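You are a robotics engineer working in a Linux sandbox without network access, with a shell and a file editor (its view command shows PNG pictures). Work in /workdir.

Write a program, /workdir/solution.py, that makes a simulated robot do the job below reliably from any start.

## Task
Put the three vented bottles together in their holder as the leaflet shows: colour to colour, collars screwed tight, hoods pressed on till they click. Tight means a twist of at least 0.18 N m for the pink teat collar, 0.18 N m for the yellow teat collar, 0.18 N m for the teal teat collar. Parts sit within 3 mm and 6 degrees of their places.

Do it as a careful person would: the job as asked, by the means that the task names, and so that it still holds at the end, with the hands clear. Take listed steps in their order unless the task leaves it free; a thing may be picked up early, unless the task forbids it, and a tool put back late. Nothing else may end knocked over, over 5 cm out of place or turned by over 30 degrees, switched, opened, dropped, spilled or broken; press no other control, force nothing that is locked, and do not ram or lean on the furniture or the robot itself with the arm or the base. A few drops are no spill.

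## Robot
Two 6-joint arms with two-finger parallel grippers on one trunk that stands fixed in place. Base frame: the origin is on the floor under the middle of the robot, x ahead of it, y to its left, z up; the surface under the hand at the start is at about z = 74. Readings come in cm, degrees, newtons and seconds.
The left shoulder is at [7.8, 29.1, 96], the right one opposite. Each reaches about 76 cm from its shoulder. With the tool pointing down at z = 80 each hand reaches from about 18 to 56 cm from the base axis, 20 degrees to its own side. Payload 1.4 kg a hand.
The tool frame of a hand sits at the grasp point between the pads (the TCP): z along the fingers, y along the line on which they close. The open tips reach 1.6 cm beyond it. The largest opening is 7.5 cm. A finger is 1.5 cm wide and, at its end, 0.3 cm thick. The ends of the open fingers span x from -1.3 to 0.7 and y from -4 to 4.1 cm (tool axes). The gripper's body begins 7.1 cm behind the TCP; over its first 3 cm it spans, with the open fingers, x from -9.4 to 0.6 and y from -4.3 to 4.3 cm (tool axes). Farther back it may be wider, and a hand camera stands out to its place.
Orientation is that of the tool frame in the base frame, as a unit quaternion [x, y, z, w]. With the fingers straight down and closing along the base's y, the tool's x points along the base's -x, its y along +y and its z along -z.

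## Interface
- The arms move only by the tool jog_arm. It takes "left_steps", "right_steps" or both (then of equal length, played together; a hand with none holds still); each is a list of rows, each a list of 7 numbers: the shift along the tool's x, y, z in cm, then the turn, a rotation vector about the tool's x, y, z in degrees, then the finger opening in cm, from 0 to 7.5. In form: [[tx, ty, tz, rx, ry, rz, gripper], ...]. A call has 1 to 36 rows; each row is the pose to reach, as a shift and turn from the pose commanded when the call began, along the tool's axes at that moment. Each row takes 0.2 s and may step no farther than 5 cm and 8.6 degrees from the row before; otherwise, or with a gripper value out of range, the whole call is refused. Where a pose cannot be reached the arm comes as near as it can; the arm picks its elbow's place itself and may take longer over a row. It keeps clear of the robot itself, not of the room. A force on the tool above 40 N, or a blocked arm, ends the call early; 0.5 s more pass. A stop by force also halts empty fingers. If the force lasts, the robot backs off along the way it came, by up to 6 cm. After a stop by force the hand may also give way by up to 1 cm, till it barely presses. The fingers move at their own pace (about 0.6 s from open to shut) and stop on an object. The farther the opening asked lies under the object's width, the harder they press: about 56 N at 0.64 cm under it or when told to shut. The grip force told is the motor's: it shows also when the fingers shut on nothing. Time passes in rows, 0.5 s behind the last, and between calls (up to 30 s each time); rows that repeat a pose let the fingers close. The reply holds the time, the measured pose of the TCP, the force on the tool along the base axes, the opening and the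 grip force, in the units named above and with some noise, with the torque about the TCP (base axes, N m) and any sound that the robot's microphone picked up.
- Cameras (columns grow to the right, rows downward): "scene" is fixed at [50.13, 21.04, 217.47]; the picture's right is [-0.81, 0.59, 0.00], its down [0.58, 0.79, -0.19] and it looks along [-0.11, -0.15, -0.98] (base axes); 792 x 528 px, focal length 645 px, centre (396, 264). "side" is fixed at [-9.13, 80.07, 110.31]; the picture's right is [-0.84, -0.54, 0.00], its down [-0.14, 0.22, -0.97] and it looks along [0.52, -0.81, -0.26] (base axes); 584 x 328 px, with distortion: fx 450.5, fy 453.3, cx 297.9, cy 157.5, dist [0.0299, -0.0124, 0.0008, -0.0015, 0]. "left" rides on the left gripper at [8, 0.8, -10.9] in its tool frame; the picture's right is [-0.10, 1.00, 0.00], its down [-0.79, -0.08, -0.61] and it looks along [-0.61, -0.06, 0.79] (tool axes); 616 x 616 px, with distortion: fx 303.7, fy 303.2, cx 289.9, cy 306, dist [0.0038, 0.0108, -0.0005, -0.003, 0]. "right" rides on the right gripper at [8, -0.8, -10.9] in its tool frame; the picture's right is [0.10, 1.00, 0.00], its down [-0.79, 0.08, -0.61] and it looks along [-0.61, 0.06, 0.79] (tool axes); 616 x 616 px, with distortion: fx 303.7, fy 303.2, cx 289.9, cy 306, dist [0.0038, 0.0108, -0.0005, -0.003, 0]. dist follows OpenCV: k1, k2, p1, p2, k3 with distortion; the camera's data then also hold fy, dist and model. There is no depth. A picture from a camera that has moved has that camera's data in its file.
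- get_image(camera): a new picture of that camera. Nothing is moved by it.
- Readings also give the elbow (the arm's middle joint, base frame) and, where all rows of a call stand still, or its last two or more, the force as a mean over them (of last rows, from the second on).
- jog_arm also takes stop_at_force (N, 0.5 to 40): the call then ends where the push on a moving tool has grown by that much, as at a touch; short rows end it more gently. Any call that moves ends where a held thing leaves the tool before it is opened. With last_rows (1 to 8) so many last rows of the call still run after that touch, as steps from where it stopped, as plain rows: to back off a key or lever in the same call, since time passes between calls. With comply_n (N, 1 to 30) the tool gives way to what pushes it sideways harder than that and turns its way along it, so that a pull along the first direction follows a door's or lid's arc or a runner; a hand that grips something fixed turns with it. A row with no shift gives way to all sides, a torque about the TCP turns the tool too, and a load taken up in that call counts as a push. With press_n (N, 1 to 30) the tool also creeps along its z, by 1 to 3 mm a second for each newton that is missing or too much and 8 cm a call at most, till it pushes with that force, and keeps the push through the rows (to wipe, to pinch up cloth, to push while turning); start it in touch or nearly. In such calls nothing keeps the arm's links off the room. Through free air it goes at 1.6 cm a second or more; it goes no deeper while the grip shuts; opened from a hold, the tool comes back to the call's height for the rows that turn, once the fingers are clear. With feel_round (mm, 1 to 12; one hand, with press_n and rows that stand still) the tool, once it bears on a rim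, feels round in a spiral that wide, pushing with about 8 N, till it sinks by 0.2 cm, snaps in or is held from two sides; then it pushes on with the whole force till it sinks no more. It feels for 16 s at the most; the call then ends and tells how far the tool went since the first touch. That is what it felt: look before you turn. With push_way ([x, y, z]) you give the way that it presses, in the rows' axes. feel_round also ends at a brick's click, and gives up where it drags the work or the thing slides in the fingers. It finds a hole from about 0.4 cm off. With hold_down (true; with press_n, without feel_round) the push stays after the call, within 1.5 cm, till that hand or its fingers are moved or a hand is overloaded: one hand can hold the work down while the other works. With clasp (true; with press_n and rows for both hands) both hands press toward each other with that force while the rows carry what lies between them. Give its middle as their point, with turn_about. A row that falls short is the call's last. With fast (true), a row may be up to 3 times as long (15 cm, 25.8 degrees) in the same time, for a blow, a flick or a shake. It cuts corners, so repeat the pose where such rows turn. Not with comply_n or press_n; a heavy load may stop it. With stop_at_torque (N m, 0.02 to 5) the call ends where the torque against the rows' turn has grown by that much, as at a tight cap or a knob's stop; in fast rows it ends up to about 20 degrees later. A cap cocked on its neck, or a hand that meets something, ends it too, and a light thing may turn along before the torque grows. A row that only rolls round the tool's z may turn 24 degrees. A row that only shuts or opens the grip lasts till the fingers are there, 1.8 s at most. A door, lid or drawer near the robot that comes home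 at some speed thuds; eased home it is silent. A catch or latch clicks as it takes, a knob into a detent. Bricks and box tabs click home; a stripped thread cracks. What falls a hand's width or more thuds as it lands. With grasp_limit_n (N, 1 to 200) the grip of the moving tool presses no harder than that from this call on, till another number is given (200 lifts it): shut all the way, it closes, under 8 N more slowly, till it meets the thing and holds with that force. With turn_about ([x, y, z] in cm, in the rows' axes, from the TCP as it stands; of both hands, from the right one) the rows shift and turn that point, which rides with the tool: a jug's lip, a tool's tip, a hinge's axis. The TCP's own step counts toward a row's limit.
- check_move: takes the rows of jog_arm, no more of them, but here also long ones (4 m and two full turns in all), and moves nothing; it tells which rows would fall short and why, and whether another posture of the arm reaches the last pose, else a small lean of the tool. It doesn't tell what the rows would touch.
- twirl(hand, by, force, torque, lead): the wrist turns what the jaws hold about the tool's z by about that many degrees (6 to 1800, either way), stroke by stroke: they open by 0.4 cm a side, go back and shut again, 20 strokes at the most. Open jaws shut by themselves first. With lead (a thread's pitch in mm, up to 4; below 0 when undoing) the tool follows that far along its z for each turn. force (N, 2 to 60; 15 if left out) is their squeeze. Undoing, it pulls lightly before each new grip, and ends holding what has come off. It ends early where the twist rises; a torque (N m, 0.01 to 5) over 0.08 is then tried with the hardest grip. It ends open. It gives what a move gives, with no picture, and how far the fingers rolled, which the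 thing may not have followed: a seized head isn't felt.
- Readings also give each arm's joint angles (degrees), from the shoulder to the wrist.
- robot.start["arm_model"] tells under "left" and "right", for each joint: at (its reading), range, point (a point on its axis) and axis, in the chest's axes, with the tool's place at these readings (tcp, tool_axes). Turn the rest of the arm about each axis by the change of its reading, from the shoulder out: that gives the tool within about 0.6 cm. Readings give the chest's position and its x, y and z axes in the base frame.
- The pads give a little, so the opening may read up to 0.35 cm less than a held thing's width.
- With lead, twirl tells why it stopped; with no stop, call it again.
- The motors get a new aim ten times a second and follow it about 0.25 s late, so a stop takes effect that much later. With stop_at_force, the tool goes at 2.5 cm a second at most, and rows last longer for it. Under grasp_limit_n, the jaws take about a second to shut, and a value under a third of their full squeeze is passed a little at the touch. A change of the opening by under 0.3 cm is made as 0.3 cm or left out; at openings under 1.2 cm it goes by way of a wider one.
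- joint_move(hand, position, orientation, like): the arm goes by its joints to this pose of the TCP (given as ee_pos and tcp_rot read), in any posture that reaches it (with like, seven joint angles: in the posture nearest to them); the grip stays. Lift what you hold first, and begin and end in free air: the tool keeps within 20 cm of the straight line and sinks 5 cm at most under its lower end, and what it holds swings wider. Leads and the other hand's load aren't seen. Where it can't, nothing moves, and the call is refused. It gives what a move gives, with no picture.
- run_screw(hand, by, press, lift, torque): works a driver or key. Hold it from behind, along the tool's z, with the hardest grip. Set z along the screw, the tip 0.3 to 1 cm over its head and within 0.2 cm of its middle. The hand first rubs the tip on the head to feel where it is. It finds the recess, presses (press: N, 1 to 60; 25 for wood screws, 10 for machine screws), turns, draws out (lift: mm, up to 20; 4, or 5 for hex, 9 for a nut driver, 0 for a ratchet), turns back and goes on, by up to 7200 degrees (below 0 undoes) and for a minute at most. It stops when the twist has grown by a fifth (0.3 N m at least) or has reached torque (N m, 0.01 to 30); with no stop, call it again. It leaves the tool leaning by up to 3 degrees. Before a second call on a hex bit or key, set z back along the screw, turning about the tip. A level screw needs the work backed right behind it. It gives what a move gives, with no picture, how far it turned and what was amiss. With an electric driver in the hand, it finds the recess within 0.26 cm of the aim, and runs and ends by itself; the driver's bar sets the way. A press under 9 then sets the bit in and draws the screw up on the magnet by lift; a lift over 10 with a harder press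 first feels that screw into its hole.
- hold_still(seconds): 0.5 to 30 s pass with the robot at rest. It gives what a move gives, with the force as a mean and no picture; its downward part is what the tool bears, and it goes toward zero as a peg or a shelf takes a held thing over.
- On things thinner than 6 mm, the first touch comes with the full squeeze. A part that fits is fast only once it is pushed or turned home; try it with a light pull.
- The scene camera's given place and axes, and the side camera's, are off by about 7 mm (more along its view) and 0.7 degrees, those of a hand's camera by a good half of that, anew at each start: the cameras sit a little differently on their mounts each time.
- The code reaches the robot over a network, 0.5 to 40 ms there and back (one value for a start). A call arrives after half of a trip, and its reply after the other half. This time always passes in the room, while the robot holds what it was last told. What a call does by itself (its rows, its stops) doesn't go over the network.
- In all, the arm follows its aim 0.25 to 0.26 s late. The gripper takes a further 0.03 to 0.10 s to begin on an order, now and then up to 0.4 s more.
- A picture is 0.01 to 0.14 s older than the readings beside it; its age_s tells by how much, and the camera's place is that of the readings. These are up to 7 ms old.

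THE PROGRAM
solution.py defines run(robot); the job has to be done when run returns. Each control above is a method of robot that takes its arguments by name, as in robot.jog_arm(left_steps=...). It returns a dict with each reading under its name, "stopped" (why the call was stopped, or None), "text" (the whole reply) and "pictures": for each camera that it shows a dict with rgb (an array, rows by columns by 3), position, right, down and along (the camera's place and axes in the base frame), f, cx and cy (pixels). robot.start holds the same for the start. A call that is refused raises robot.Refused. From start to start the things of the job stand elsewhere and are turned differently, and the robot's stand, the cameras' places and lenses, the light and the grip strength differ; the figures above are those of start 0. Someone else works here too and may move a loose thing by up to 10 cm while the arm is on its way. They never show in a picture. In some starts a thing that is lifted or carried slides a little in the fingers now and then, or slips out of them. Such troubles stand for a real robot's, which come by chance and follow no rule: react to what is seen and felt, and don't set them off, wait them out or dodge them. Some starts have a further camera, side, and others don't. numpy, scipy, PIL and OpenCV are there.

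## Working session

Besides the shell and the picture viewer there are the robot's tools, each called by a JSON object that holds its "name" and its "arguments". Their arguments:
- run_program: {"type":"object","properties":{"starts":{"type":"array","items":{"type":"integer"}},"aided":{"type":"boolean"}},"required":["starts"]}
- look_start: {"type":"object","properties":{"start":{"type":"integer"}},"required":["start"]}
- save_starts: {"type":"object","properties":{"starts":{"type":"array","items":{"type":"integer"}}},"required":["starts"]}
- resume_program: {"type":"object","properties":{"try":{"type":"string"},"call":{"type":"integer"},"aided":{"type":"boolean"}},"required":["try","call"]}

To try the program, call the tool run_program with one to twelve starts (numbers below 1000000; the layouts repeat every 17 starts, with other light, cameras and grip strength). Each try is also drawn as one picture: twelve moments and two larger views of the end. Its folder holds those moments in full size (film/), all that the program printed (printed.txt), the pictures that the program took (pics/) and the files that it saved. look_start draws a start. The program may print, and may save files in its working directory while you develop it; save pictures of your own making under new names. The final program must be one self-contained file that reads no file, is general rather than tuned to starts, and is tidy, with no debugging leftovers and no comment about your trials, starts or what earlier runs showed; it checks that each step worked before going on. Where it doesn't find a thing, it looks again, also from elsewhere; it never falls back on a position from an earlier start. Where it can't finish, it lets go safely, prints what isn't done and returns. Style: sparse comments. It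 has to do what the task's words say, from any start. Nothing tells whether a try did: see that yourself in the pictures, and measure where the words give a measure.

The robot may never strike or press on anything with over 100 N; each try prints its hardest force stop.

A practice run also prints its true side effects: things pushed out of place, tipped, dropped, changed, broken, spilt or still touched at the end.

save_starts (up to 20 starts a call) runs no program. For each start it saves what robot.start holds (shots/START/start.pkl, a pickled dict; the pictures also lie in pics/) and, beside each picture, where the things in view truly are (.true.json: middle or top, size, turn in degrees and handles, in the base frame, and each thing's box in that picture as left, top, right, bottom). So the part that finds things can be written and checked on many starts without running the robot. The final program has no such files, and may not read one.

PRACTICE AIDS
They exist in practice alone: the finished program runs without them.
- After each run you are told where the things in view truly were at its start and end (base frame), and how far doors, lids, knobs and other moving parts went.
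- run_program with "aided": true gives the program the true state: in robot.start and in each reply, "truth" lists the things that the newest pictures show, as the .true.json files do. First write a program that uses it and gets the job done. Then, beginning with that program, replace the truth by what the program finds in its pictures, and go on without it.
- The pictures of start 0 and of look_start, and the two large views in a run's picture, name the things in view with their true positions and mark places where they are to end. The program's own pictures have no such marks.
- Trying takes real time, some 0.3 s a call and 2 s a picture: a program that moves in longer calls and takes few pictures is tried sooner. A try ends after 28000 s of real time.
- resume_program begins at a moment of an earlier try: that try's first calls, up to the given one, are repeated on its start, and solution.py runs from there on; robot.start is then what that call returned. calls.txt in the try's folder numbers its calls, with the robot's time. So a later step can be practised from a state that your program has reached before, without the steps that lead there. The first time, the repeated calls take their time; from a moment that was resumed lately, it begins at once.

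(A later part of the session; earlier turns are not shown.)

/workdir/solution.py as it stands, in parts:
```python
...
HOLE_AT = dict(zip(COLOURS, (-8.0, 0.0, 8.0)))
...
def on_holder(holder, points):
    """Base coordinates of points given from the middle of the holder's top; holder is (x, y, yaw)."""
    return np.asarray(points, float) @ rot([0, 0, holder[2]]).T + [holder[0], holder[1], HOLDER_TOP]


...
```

{"name": "run_program", "arguments": {"starts": [154,155,156,157,158,159,160,161,162,163,164,167]}}

```text
start 154: the program ran to its end; ended at 1137 s after 664 calls; force stops 0; side effects: none; picture: runs/046_start154/film.png
truly, at the start (base frame, cm): bottle holder middle [46.0, 2.3, 75.8], turned -94.0 degrees; pink vented bottle middle [37.4, 34.7, 79.2], turned -112.0 degrees; vent tube middle [48.8, 31.6, 80.2], turned -84.0 degrees; yellow vented bottle middle [30.7, 26.6, 79.2], turned -94.0 degrees; vent tube middle [49.4, 26.2, 80.2], turned -84.0 degrees; teal vented bottle middle [25.0, 38.0, 79.2], turned -89.0 degrees; vent tube middle [50.0, 20.7, 80.2], turned -84.0 degrees; pink teat collar middle [36.6, -38.4, 76.6], turned -9.0 degrees; pink bottle hood middle [43.9, -16.9, 76.3], turned 6.0 degrees; yellow teat collar middle [34.0, -15.3, 76.6], turned 37.0 degrees; yellow bottle hood middle [37.7, -25.0, 76.3], turned 1.0 degrees; teal teat collar middle [25.9, -23.0, 76.6], turned 19.0 degrees; teal bottle hood middle [54.7, -24.1, 76.3], turned 11.0 degrees; drying stand middle [49.4, 26.2, 78.8], turned -84.0 degrees; leaflet middle [70.7, 4.3, 87.3], turned -78.0 degrees
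truly, at the end (base frame, cm): bottle holder middle [46.0, 2.3, 75.8], turned -94.0 degrees; pink vented bottle middle [46.6, 10.3, 80.3], turned 114.0 degrees; vent tube middle [46.6, 10.2, 82.0], turned -169.0 degrees; yellow vented bottle middle [46.0, 2.3, 80.3], turned -156.0 degrees; vent tube middle [46.0, 2.4, 82.0], turned -129.0 degrees; teal vented bottle middle [45.5, -5.8, 80.3], turned 148.0 degrees; vent tube middle [45.5, -5.7, 82.0], turned -160.0 degrees; pink teat collar middle [46.6, 10.3, 86.9], turned 126.0 degrees; pink bottle hood middle [46.6, 10.3, 88.0], turned 40.0 degrees; yellow teat collar middle [46.0, 2.3, 86.9], turned 137.0 degrees; yellow bottle hood middle [46.0, 2.3, 88.0], turned 44.0 degrees; teal teat collar middle [45.5, -5.8, 86.9], turned 115.0 degrees; teal bottle hood middle [45.5, -5.8, 88.0], turned 51.0 degrees; drying stand middle [49.2, 26.3, 78.8], turned -84.0 degrees
All three bottles are put together.

start 155: the program ran to its end; ended at 1136 s after 666 calls; force stops 0; side effects: none; picture: runs/046_start155/film.png
truly, at the start (base frame, cm): bottle holder middle [44.4, 5.9, 75.8], turned -76.0 degrees; pink vented bottle middle [41.4, 35.0, 79.2], turned -113.0 degrees; vent tube middle [53.6, 40.9, 80.2], turned -73.0 degrees; yellow vented bottle middle [25.2, 20.0, 79.2], turned -104.0 degrees; vent tube middle [55.3, 35.7, 80.2], turned -73.0 degrees; teal vented bottle middle [29.4, 36.7, 79.2], turned -63.0 degrees; vent tube middle [56.9, 30.4, 80.2], turned -73.0 degrees; pink teat collar middle [33.8, -33.4, 76.6], turned 26.0 degrees; pink bottle hood middle [51.9, -17.3, 76.3], turned 33.0 degrees; yellow teat collar middle [25.4, -10.2, 76.6], turned 37.0 degrees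; yellow bottle hood middle [43.3, -36.2, 76.3], turned -32.0 degrees; teal teat collar middle [34.9, -19.4, 76.6], turned 39.0 degrees; teal bottle hood middle [49.8, -24.8, 76.3], turned 4.0 degrees; drying stand middle [55.3, 35.7, 78.8], turned -73.0 degrees
truly, at the end (base frame, cm): bottle holder middle [44.4, 5.9, 75.8], turned -76.0 degrees; pink vented bottle middle [42.4, 13.7, 80.3], turned 159.0 degrees; vent tube middle [42.4, 13.6, 82.0], turned -153.0 degrees; yellow vented bottle middle [44.3, 6.0, 80.3], turned -121.0 degrees; vent tube middle [44.3, 6.1, 82.0], turned -176.0 degrees; teal vented bottle middle [46.4, -1.9, 80.3], turned -123.0 degrees; vent tube middle [46.5, -1.8, 82.0], turned -54.0 degrees; pink teat collar middle [42.4, 13.7, 86.9], turned -179.0 degrees; pink bottle hood middle [42.4, 13.7, 88.0], turned 47.0 degrees; yellow teat collar middle [44.3, 6.0, 86.9], turned 115.0 degrees; yellow bottle hood middle [44.3, 6.0, 88.0], turned 49.0 degrees; teal teat collar middle [46.4, -1.9, 86.9], turned -149.0 degrees; teal bottle hood middle [46.4, -1.9, 88.0], turned 52.0 degrees; drying stand middle [55.0, 35.8, 78.8], turned -72.0 degrees
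All three bottles are put together.

start 156: the program ran to its end; ended at 1058 s after 623 calls; force stops 0; side effects: none; picture: runs/046_start156/film.png
truly, at the start (base frame, cm): bottle holder middle [36.6, 3.5, 75.8], turned -98.0 degrees; pink vented bottle middle [41.1, 34.8, 79.2], turned -149.0 degrees; vent tube middle [50.3, 32.3, 80.2], turned -83.0 degrees; yellow vented bottle middle [23.4, 20.4, 79.2], turned -84.0 degrees; vent tube middle [51.0, 26.9, 80.2], turned -83.0 degrees; teal vented bottle middle [29.5, 33.8, 79.2], turned -59.0 degrees; vent tube middle [51.7, 21.4, 80.2], turned -83.0 degrees; pink teat collar middle [29.7, -30.4, 76.6], turned 6.0 degrees; pink bottle hood middle [53.2, -10.3, 76.3], turned -33.0 degrees; yellow teat collar middle [36.1, -15.7, 76.6], turned -29.0 degrees; yellow bottle hood middle [49.7, -34.0, 76.3], turned 16.0 degrees; teal teat collar middle [24.6, -17.5, 76.6], turned 14.0 degrees; teal bottle hood middle [60.9, -24.0, 76.3], turned -19.0 degrees; drying stand middle [51.0, 26.9, 78.8], turned -83.0 degrees
truly, at the end (base frame, cm): bottle holder middle [36.6, 3.5, 75.8], turned -98.0 degrees; pink vented bottle middle [37.7, 11.6, 80.3], turned 84.0 degrees; vent tube middle [35.6, -4.4, 82.0], turned -100.0 degrees; yellow vented bottle middle [36.5, 3.6, 80.3], turned -113.0 degrees; vent tube middle [37.6, 11.5, 82.0], turned -163.0 degrees; teal vented bottle middle [35.5, -4.4, 80.3], turned -153.0 degrees; vent tube middle [36.5, 3.5, 82.0], turned -137.0 degrees; pink teat collar middle [37.7, 11.6, 86.9], turned 65.0 degrees; pink bottle hood middle [37.7, 11.6, 88.0], turned -15.0 degrees; yellow teat collar middle [36.5, 3.6, 86.9], turned 50.0 degrees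; yellow bottle hood middle [36.5, 3.6, 88.0], turned 66.0 degrees; teal teat collar middle [35.5, -4.4, 86.9], turned 88.0 degrees; teal bottle hood middle [35.5, -4.4, 88.0], turned 15.0 degrees; drying stand middle [50.8, 27.0, 78.8], turned -83.0 degrees
All three bottles are put together.

start 157: the program ran to its end; ended at 1132 s after 659 calls; force stops 0; side effects: none; picture: runs/046_start157/film.png
truly, at the start (base frame, cm): bottle holder middle [46.0, 1.9, 75.8], turned -60.0 degrees; pink vented bottle middle [39.8, 20.4, 79.2], turned -75.0 degrees; vent tube middle [55.2, 36.4, 80.2], turned -105.0 degrees; yellow vented bottle middle [36.0, 28.1, 79.2], turned -82.0 degrees; vent tube middle [53.8, 31.1, 80.2], turned -105.0 degrees; teal vented bottle middle [28.3, 41.2, 79.2], turned -102.0 degrees; vent tube middle [52.3, 25.8, 80.2], turned -105.0 degrees; pink teat collar middle [31.4, -34.8, 76.6], turned 14.0 degrees; pink bottle hood middle [51.0, -18.3, 76.3], turned 9.0 degrees; yellow teat collar middle [29.1, -12.0, 76.6], turned -24.0 degrees; yellow bottle hood middle [52.4, -36.1, 76.3], turned -13.0 degrees; teal teat collar middle [36.0, -19.6, 76.6], turned 7.0 degrees; teal bottle hood middle [59.3, -21.5, 76.3], turned -23.0 degrees; drying stand middle [53.8, 31.1, 78.8], turned -105.0 degrees; leaflet middle [76.4, 10.8, 87.3], turned -82.0 degrees
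truly, at the end (base frame, cm): bottle holder middle [46.0, 1.9, 75.8], turned -60.0 degrees; pink vented bottle middle [41.9, 8.9, 80.3], turned -100.0 degrees; vent tube middle [45.9, 1.8, 82.0], turned -162.0 degrees; yellow vented bottle middle [45.9, 1.9, 80.3], turned -119.0 degrees; vent tube middle [50.1, -5.1, 82.0], turned 112.0 degrees; teal vented bottle middle [50.0, -5.0, 80.3], turned 123.0 degrees; vent tube middle [41.9, 8.8, 82.0], turned -135.0 degrees; pink teat collar middle [41.9, 8.9, 86.9], turned -156.0 degrees; pink bottle hood middle [41.9, 8.9, 88.0], turned 71.0 degrees; yellow teat collar middle [45.9, 1.9, 86.9], turned 93.0 degrees; yellow bottle hood middle [45.9, 1.9, 88.0], turned 79.0 degrees; teal teat collar middle [50.0, -5.0, 86.9], turned 120.0 degrees; teal bottle hood middle [50.0, -5.0, 88.0], turned 37.0 degrees; drying stand middle [53.7, 31.2, 78.8], turned -105.0 degrees
All three bottles are put together.

start 158: the program ran to its end; ended at 1144 s after 666 calls; force stops 0; side effects: none; picture: runs/046_start158/film.png
truly, at the start (base frame, cm): bottle holder middle [42.6, 4.7, 75.8], turned -97.0 degrees; pink vented bottle middle [36.6, 37.0, 79.2], turned -103.0 degrees; vent tube middle [48.6, 33.7, 80.2], turned -76.0 degrees; yellow vented bottle middle [25.0, 21.6, 79.2], turned -60.0 degrees; vent tube middle [50.0, 28.3, 80.2], turned -76.0 degrees; teal vented bottle middle [26.6, 35.7, 79.2], turned -59.0 degrees; vent tube middle [51.4, 23.0, 80.2], turned -76.0 degrees; pink teat collar middle [25.1, -35.2, 76.6], turned 37.0 degrees; pink bottle hood middle [54.4, -17.4, 76.3], turned 24.0 degrees; yellow teat collar middle [29.6, -13.3, 76.6], turned 7.0 degrees; yellow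 bottle hood middle [35.1, -29.3, 76.3], turned -1.0 degrees; teal teat collar middle [26.7, -21.7, 76.6], turned 5.0 degrees; teal bottle hood middle [54.8, -24.4, 76.3], turned 0.0 degrees; drying stand middle [50.0, 28.3, 78.8], turned -76.0 degrees; leaflet middle [70.3, 0.0, 87.3], turned -92.0 degrees
truly, at the end (base frame, cm): bottle holder middle [42.6, 4.7, 75.8], turned -97.0 degrees; pink vented bottle middle [43.6, 12.5, 80.3], turned 126.0 degrees; vent tube middle [41.5, -3.3, 82.0], turned -109.0 degrees; yellow vented bottle middle [42.6, 4.7, 80.3], turned -112.0 degrees; vent tube middle [42.7, 4.7, 82.0], turned -152.0 degrees; teal vented bottle middle [41.4, -3.2, 80.3], turned 179.0 degrees; vent tube middle [43.7, 12.5, 82.0], turned -154.0 degrees; pink teat collar middle [43.6, 12.5, 86.9], turned -147.0 degrees; pink bottle hood middle [43.6, 12.5, 88.0], turned -1.0 degrees; yellow teat collar middle [42.6, 4.7, 86.9], turned 66.0 degrees; yellow bottle hood middle [42.6, 4.7, 88.0], turned 43.0 degrees; teal teat collar middle [41.4, -3.2, 86.9], turned 112.0 degrees; teal bottle hood middle [41.4, -3.2, 88.0], turned 29.0 degrees; drying stand middle [49.6, 28.5, 78.8], turned -76.0 degrees
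All three bottles are put together.

start 159: the program ran to its end; ended at 1138 s after 668 calls; force stops 0; side effects: none; picture: runs/046_start159/film.png
truly, at the start (base frame, cm): bottle holder middle [41.8, 6.3, 75.8], turned -60.0 degrees; pink vented bottle middle [39.0, 26.1, 79.2], turned -108.0 degrees; vent tube middle [49.7, 42.9, 80.2], turned -86.0 degrees; yellow vented bottle middle [23.8, 22.7, 79.2], turned -69.0 degrees; vent tube middle [50.1, 37.5, 80.2], turned -86.0 degrees; teal vented bottle middle [25.6, 33.9, 79.2], turned -44.0 degrees; vent tube middle [50.6, 32.0, 80.2], turned -86.0 degrees; pink teat collar middle [31.8, -33.1, 76.6], turned 16.0 degrees; pink bottle hood middle [38.6, -13.4, 76.3], turned -12.0 degrees; yellow teat collar middle [29.9, -15.7, 76.6], turned -18.0 degrees; yellow bottle hood middle [48.8, -32.4, 76.3], turned 30.0 degrees; teal teat collar middle [33.5, -23.8, 76.6], turned 37.0 degrees; teal bottle hood middle [46.8, -14.0, 76.3], turned -11.0 degrees; drying stand middle [50.1, 37.5, 78.8], turned -86.0 degrees
truly, at the end (base frame, cm): bottle holder middle [41.8, 6.3, 75.8], turned -60.0 degrees; pink vented bottle middle [37.8, 13.2, 80.3], turned -155.0 degrees; vent tube middle [41.6, 6.3, 82.0], turned -113.0 degrees; yellow vented bottle middle [41.7, 6.3, 80.3], turned -35.0 degrees; vent tube middle [37.8, 13.1, 82.0], turned -138.0 degrees; teal vented bottle middle [45.8, -0.7, 80.3], turned -119.0 degrees; vent tube middle [45.9, -0.7, 82.0], turned -123.0 degrees; pink teat collar middle [37.8, 13.2, 86.9], turned 155.0 degrees; pink bottle hood middle [37.8, 13.2, 88.0], turned 46.0 degrees; yellow teat collar middle [41.7, 6.3, 86.9], turned 160.0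 degrees; yellow bottle hood middle [41.7, 6.3, 88.0], turned 108.0 degrees; teal teat collar middle [45.8, -0.7, 86.9], turned -122.0 degrees; teal bottle hood middle [45.8, -0.7, 88.0], turned 44.0 degrees; drying stand middle [50.1, 37.5, 78.8], turned -86.0 degrees
All three bottles are put together.

start 160: the program ran to its end; ended at 1117 s after 654 calls; force stops 0; side effects: none; picture: runs/046_start160/film.png
truly, at the start (base frame, cm): bottle holder middle [44.0, 5.1, 75.8], turned -68.0 degrees; pink vented bottle middle [36.2, 35.6, 79.2], turned -98.0 degrees; vent tube middle [49.3, 41.9, 80.2], turned -74.0 degrees; yellow vented bottle middle [30.0, 21.9, 79.2], turned -96.0 degrees; vent tube middle [50.8, 36.6, 80.2], turned -74.0 degrees; teal vented bottle middle [25.9, 33.0, 79.2], turned -56.0 degrees; vent tube middle [52.3, 31.3, 80.2], turned -74.0 degrees; pink teat collar middle [39.9, -25.9, 76.6], turned -5.0 degrees; pink bottle hood middle [54.6, -13.6, 76.3], turned -7.0 degrees; yellow teat collar middle [23.8, -14.3, 76.6], turned 18.0 degrees; yellow bottle hood middle [54.6, -35.2, 76.3], turned 22.0 degrees; teal teat collar middle [33.9, -15.0, 76.6], turned -29.0 degrees; teal bottle hood middle [55.1, -22.3, 76.3], turned 25.0 degrees; drying stand middle [50.8, 36.6, 78.8], turned -74.0 degrees
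truly, at the end (base frame, cm): bottle holder middle [43.9, 5.1, 75.8], turned -68.0 degrees; pink vented bottle middle [40.8, 12.5, 80.3], turned -177.0 degrees; vent tube middle [40.8, 12.5, 82.0], turned -137.0 degrees; yellow vented bottle middle [43.8, 5.2, 80.3], turned -132.0 degrees; vent tube middle [43.8, 5.1, 82.0], turned -176.0 degrees; teal vented bottle middle [46.9, -2.3, 80.3], turned -138.0 degrees; vent tube middle [46.9, -2.3, 82.0], turned -140.0 degrees; pink teat collar middle [40.8, 12.5, 86.9], turned 140.0 degrees; pink bottle hood middle [40.8, 12.5, 88.0], turned 75.0 degrees; yellow teat collar middle [43.8, 5.2, 86.9], turned 91.0 degrees; yellow bottle hood middle [43.8, 5.2, 88.0], turned 99.0 degrees; teal teat collar middle [46.9, -2.3, 86.9], turned 133.0 degrees; teal bottle hood middle [46.9, -2.3, 88.0], turned 80.0 degrees; drying stand middle [50.4, 36.7, 78.8], turned -74.0 degrees
All three bottles are put together.

start 161: the program ran to its end; ended at 1086 s after 651 calls; force stops 0; side effects: none; picture: runs/046_start161/film.png
truly, at the start (base frame, cm): bottle holder middle [41.9, -0.3, 75.8], turned -88.0 degrees; pink vented bottle middle [43.1, 23.5, 79.2], turned -150.0 degrees; vent tube middle [55.0, 36.8, 80.2], turned -98.0 degrees; yellow vented bottle middle [33.3, 26.1, 79.2], turned -114.0 degrees; vent tube middle [54.2, 31.3, 80.2], turned -98.0 degrees; teal vented bottle middle [32.8, 35.8, 79.2], turned -85.0 degrees; vent tube middle [53.4, 25.9, 80.2], turned -98.0 degrees; pink teat collar middle [31.3, -35.5, 76.6], turned 35.0 degrees; pink bottle hood middle [39.4, -18.7, 76.3], turned -17.0 degrees; yellow teat collar middle [29.6, -14.6, 76.6], turned -18.0 degrees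; yellow bottle hood middle [42.2, -26.9, 76.3], turned -19.0 degrees; teal teat collar middle [31.9, -25.8, 76.6], turned -28.0 degrees; teal bottle hood middle [52.3, -27.5, 76.3], turned -14.0 degrees; drying stand middle [54.2, 31.3, 78.8], turned -98.0 degrees; leaflet middle [70.7, -3.6, 87.3], turned -83.0 degrees
truly, at the end (base frame, cm): bottle holder middle [41.8, -0.3, 75.8], turned -88.0 degrees; pink vented bottle middle [41.4, 7.7, 80.3], turned 123.0 degrees; vent tube middle [41.9, -0.3, 82.0], turned -143.0 degrees; yellow vented bottle middle [41.8, -0.4, 80.3], turned -158.0 degrees; vent tube middle [42.2, -8.3, 82.0], turned -134.0 degrees; teal vented bottle middle [42.2, -8.3, 80.3], turned -116.0 degrees; vent tube middle [41.4, 7.8, 82.0], turned -169.0 degrees; pink teat collar middle [41.4, 7.7, 86.9], turned -165.0 degrees; pink bottle hood middle [41.4, 7.7, 88.0], turned -20.0 degrees; yellow teat collar middle [41.8, -0.4, 86.9], turned 107.0 degrees; yellow bottle hood middle [41.8, -0.4, 88.0], turned 26.0 degrees; teal teat collar middle [42.2, -8.3, 86.9], turned 112.0 degrees; teal bottle hood middle [42.2, -8.3, 88.0], turned 34.0 degrees; drying stand middle [54.0, 31.4, 78.8], turned -98.0 degrees
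All three bottles are put together.

start 162: the program ran to its end; ended at 1097 s after 642 calls; force stops 0; side effects: none; picture: runs/046_start162/film.png
truly, at the start (base frame, cm): bottle holder middle [39.5, 4.2, 75.8], turned -81.0 degrees; pink vented bottle middle [37.9, 37.9, 79.2], turned -99.0 degrees; vent tube middle [53.9, 41.4, 80.2], turned -99.0 degrees; yellow vented bottle middle [40.5, 29.8, 79.2], turned -101.0 degrees; vent tube middle [53.0, 36.0, 80.2], turned -99.0 degrees; teal vented bottle middle [28.1, 25.1, 79.2], turned -75.0 degrees; vent tube middle [52.2, 30.5, 80.2], turned -99.0 degrees; pink teat collar middle [24.5, -27.8, 76.6], turned -7.0 degrees; pink bottle hood middle [42.4, -14.2, 76.3], turned -4.0 degrees; yellow teat collar middle [25.0, -13.4, 76.6], turned 2.0 degrees; yellow bottle hood middle [32.0, -29.1, 76.3], turned -26.0 degrees; teal teat collar middle [22.5, -21.1, 76.6], turned -3.0 degrees; teal bottle hood middle [50.7, -17.5, 76.3], turned 9.0 degrees; drying stand middle [53.0, 36.0, 78.8], turned -99.0 degrees
truly, at the end (base frame, cm): bottle holder middle [39.5, 4.2, 75.8], turned -81.0 degrees; pink vented bottle middle [38.1, 12.2, 80.3], turned 163.0 degrees; vent tube middle [39.4, 4.2, 82.0], turned 170.0 degrees; yellow vented bottle middle [39.4, 4.3, 80.3], turned -152.0 degrees; vent tube middle [40.8, -3.7, 82.0], turned -171.0 degrees; teal vented bottle middle [40.8, -3.7, 80.3], turned -55.0 degrees; vent tube middle [38.2, 12.2, 82.0], turned -166.0 degrees; pink teat collar middle [38.1, 12.2, 86.9], turned 61.0 degrees; pink bottle hood middle [38.1, 12.2, 88.0], turned 35.0 degrees; yellow teat collar middle [39.4, 4.3, 86.9], turned 65.0 degrees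; yellow bottle hood middle [39.4, 4.3, 88.0], turned 19.0 degrees; teal teat collar middle [40.8, -3.7, 86.9], turned 100.0 degrees; teal bottle hood middle [40.8, -3.7, 88.0], turned 49.0 degrees; drying stand middle [52.9, 36.0, 78.8], turned -99.0 degrees
All three bottles are put together.

start 163: the program ran to its end; ended at 1127 s after 658 calls; force stops 0; side effects: none; picture: runs/046_start163/film.png
truly, at the start (base frame, cm): bottle holder middle [41.1, 3.3, 75.8], turned -85.0 degrees; pink vented bottle middle [42.7, 29.6, 79.2], turned -110.0 degrees; vent tube middle [52.1, 38.6, 80.2], turned -91.0 degrees; yellow vented bottle middle [34.5, 23.6, 79.2], turned -122.0 degrees; vent tube middle [52.0, 33.1, 80.2], turned -91.0 degrees; teal vented bottle middle [30.4, 36.6, 79.2], turned -41.0 degrees; vent tube middle [52.0, 27.6, 80.2], turned -91.0 degrees; pink teat collar middle [25.2, -28.8, 76.6], turned 9.0 degrees; pink bottle hood middle [50.6, -11.8, 76.3], turned -2.0 degrees; yellow teat collar middle [27.6, -13.9, 76.6], turned -23.0 degrees; yellow bottle hood middle [44.7, -32.7, 76.3], turned 23.0 degrees; teal teat collar middle [37.0, -18.0, 76.6], turned -34.0 degrees; teal bottle hood middle [54.6, -24.0, 76.3], turned 19.0 degrees; drying stand middle [52.0, 33.1, 78.8], turned -91.0 degrees; leaflet middle [73.6, -5.5, 87.3], turned -76.0 degrees
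truly, at the end (base frame, cm): bottle holder middle [41.1, 3.3, 75.8], turned -85.0 degrees; pink vented bottle middle [40.3, 11.3, 80.3], turned 170.0 degrees; vent tube middle [41.0, 3.3, 82.0], turned 177.0 degrees; yellow vented bottle middle [41.0, 3.3, 80.3], turned 151.0 degrees; vent tube middle [41.8, -4.7, 82.0], turned -122.0 degrees; teal vented bottle middle [41.8, -4.6, 80.3], turned -114.0 degrees; vent tube middle [40.3, 11.2, 82.0], turned -159.0 degrees; pink teat collar middle [40.3, 11.3, 86.9], turned -147.0 degrees; pink bottle hood middle [40.3, 11.3, 88.0], turned 56.0 degrees; yellow teat collar middle [41.0, 3.3, 86.9], turned 45.0 degrees; yellow bottle hood middle [41.0, 3.3, 88.0], turned 83.0 degrees; teal teat collar middle [41.8, -4.6, 86.9], turned 129.0 degrees; teal bottle hood middle [41.8, -4.6, 88.0], turned 68.0 degrees; drying stand middle [51.8, 33.3, 78.8], turned -92.0 degrees
All three bottles are put together.

start 164: the program ran to its end; ended at 1110 s after 649 calls; force stops 0; side effects: none; picture: runs/046_start164/film.png
truly, at the start (base frame, cm): bottle holder middle [37.4, 3.8, 75.8], turned -101.0 degrees; pink vented bottle middle [43.2, 35.8, 79.2], turned -133.0 degrees; vent tube middle [53.1, 38.7, 80.2], turned -78.0 degrees; yellow vented bottle middle [35.5, 21.0, 79.2], turned -81.0 degrees; vent tube middle [54.3, 33.3, 80.2], turned -78.0 degrees; teal vented bottle middle [29.6, 40.6, 79.2], turned -86.0 degrees; vent tube middle [55.5, 27.9, 80.2], turned -78.0 degrees; pink teat collar middle [41.8, -25.5, 76.6], turned -11.0 degrees; pink bottle hood middle [40.9, -15.4, 76.3], turned -5.0 degrees; yellow teat collar middle [26.4, -15.1, 76.6], turned 31.0 degrees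; yellow bottle hood middle [48.9, -34.5, 76.3], turned -16.0 degrees; teal teat collar middle [22.6, -22.8, 76.6], turned 0.0 degrees; teal bottle hood middle [60.8, -13.8, 76.3], turned 13.0 degrees; drying stand middle [54.3, 33.3, 78.8], turned -78.0 degrees
truly, at the end (base frame, cm): bottle holder middle [37.4, 3.8, 75.8], turned -101.0 degrees; pink vented bottle middle [38.8, 11.8, 80.3], turned 103.0 degrees; vent tube middle [37.4, 3.9, 82.0], turned 169.0 degrees; yellow vented bottle middle [37.4, 3.8, 80.3], turned 173.0 degrees; vent tube middle [36.1, -4.0, 82.0], turned -97.0 degrees; teal vented bottle middle [36.0, -4.0, 80.3], turned 177.0 degrees; vent tube middle [38.8, 11.8, 82.0], turned -158.0 degrees; pink teat collar middle [38.8, 11.8, 86.9], turned 84.0 degrees; pink bottle hood middle [38.8, 11.8, 88.0], turned 24.0 degrees; yellow teat collar middle [37.4, 3.8, 86.9], turned 111.0 degrees; yellow bottle hood middle [37.4, 3.8, 88.0], turned 27.0 degrees; teal teat collar middle [36.0, -4.0, 86.9], turned 89.0 degrees; teal bottle hood middle [36.0, -4.0, 88.0], turned 37.0 degrees; drying stand middle [54.2, 33.4, 78.8], turned -77.0 degrees
All three bottles are put together.

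start 167: the program ran to its end; ended at 1100 s after 624 calls; force stops 0; side effects: none; picture: runs/046_start167/film.png
truly, at the start (base frame, cm): bottle holder middle [38.7, 3.3, 75.8], turned -110.0 degrees; pink vented bottle middle [37.4, 35.3, 79.2], turned -127.0 degrees; vent tube middle [59.8, 38.9, 80.2], turned -118.0 degrees; yellow vented bottle middle [36.0, 21.0, 79.2], turned -93.0 degrees; vent tube middle [57.2, 34.1, 80.2], turned -118.0 degrees; teal vented bottle middle [28.7, 35.9, 79.2], turned -71.0 degrees; vent tube middle [54.6, 29.2, 80.2], turned -118.0 degrees; pink teat collar middle [26.7, -35.1, 76.6], turned 5.0 degrees; pink bottle hood middle [46.7, -14.1, 76.3], turned 33.0 degrees; yellow teat collar middle [36.4, -15.8, 76.6], turned 7.0 degrees; yellow bottle hood middle [33.6, -31.5, 76.3], turned -12.0 degrees; teal teat collar middle [24.0, -22.8, 76.6], turned 31.0 degrees; teal bottle hood middle [42.8, -23.3, 76.3], turned -24.0 degrees; drying stand middle [57.2, 34.1, 78.8], turned -118.0 degrees; leaflet middle [68.4, -1.1, 87.3], turned -98.0 degrees
truly, at the end (base frame, cm): bottle holder middle [38.7, 3.3, 75.8], turned -110.0 degrees; pink vented bottle middle [41.4, 10.9, 80.3], turned 78.0 degrees; vent tube middle [38.6, 3.4, 82.0], turned 88.0 degrees; yellow vented bottle middle [38.6, 3.4, 80.3], turned 138.0 degrees; vent tube middle [41.4, 10.8, 82.0], turned 129.0 degrees; teal vented bottle middle [35.9, -4.3, 80.3], turned -114.0 degrees; vent tube middle [35.8, -4.3, 82.0], turned 138.0 degrees; pink teat collar middle [41.4, 10.9, 86.9], turned 18.0 degrees; pink bottle hood middle [41.4, 10.9, 88.0], turned 50.0 degrees; yellow teat collar middle [38.6, 3.4, 86.9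], turned 24.0 degrees; yellow bottle hood middle [38.6, 3.4, 88.0], turned 7.0 degrees; teal teat collar middle [35.9, -4.3, 86.9], turned 66.0 degrees; teal bottle hood middle [35.9, -4.3, 88.0], turned -3.0 degrees; drying stand middle [57.1, 34.3, 78.8], turned -117.0 degrees
All three bottles are put together.
```

View /workdir/runs/046_start162/film.png

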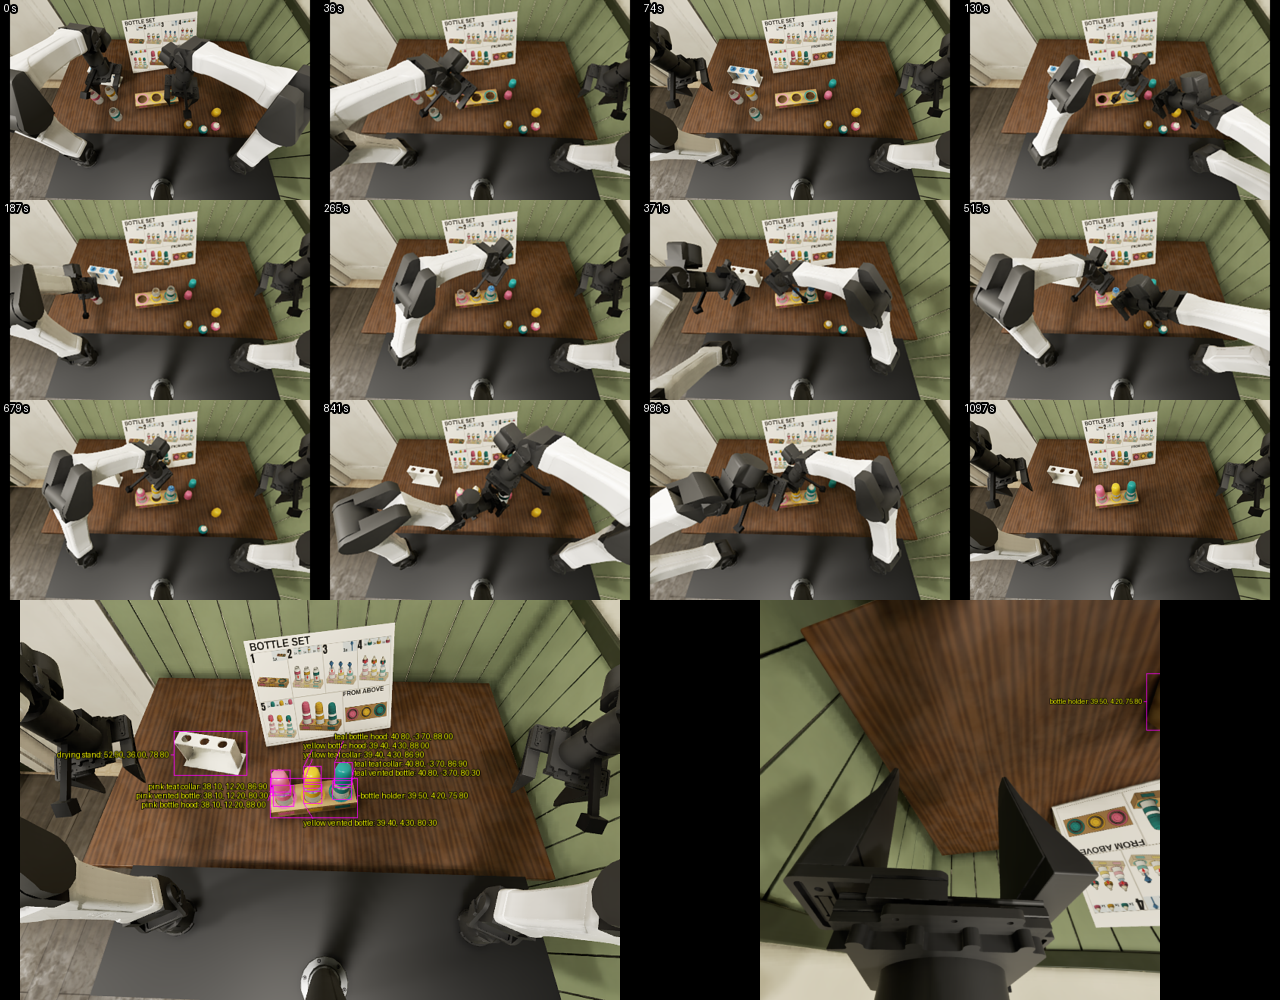

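```bash
cd /workdir/dev; cmp ../solution.py ../runs/046_start162/solution.py && echo same file; cat > t_b.py <<'E'
exec(open('/workdir/dev/load.py').read())
import re
O={};TW=[];PR=[]
for d in sorted(glob.glob('/workdir/runs/045_*')):
    L=pickle.load(open(d+'/log.pkl','rb')); T={}
    for l in L['log']:
        for t in l[2].get('truth',[]):
            if t['name']=='bottle holder': h=t
    H=[*h['centre'][:2],h['yaw']]; holes={c:on_holder(H,[a,0,0])[:2] for c,a in HOLE_AT.items()}
    for l in L['log']:
        for t in l[2].get('truth',[]):
            c=min(holes,key=lambda c:np.linalg.norm(holes[c]-t['centre'][:2])); e=np.linalg.norm(holes[c]-t['centre'][:2])
            if e<1 and 'holder' not in t['name']: T[t['name'].split()[-1],c]=(e,t['tilt'],t['centre'][2])
    for (k,c),v in T.items(): O.setdefault(k,[]).append(v)
    N=open(d+'/notes.txt').read().split('\n')
    for a,b in zip(N,N[1:]+['']):
        if ' twist ' in a and ' twist ' not in b: TW.append([float(x) for x in a.split()[3:5]])
        if ' press ' in a and a.rstrip().endswith('True'): PR.append(float(a.split()[3]))
for k,v in O.items(): v=np.array(v); print(k,len(v),'max offset cm %.2f'%v[:,0].max(),'max tilt',v[:,1].max(),'z',v[:,2].min(),v[:,2].max())
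TW=np.array(TW); print('twist N m, turning hand / holding hand',len(TW),TW.min(0),TW.max(0)); print('clicks',len(PR),min(PR),max(PR))
E
python3 t_b.py; grep -n "#" ../solution.py | grep -v "^.*# ----" | cut -c1-60 | wc -l; grep -n "open(\|pickle\|truth\|import " ../solution.py
```

```text
same file
bottle 36 max offset cm 0.21 max tilt 0.0 z 80.3 80.3
tube 36 max offset cm 0.24 max tilt 0.0 z 82.0 82.0
collar 36 max offset cm 0.21 max tilt 0.0 z 86.9 86.9
hood 36 max offset cm 0.21 max tilt 0.0 z 88.0 88.0
twist N m, turning hand / holding hand 36 [0.39 0.28] [0.6  0.43]
clicks 36 16.5 21.5
13
2:import copy
3:import itertools
4:from typing import NamedTuple
6:import cv2
7:import numpy as np
8:from scipy.ndimage import gaussian_filter1d
9:from scipy.optimize import least_squares
10:from scipy.spatial.transform import Rotation
```

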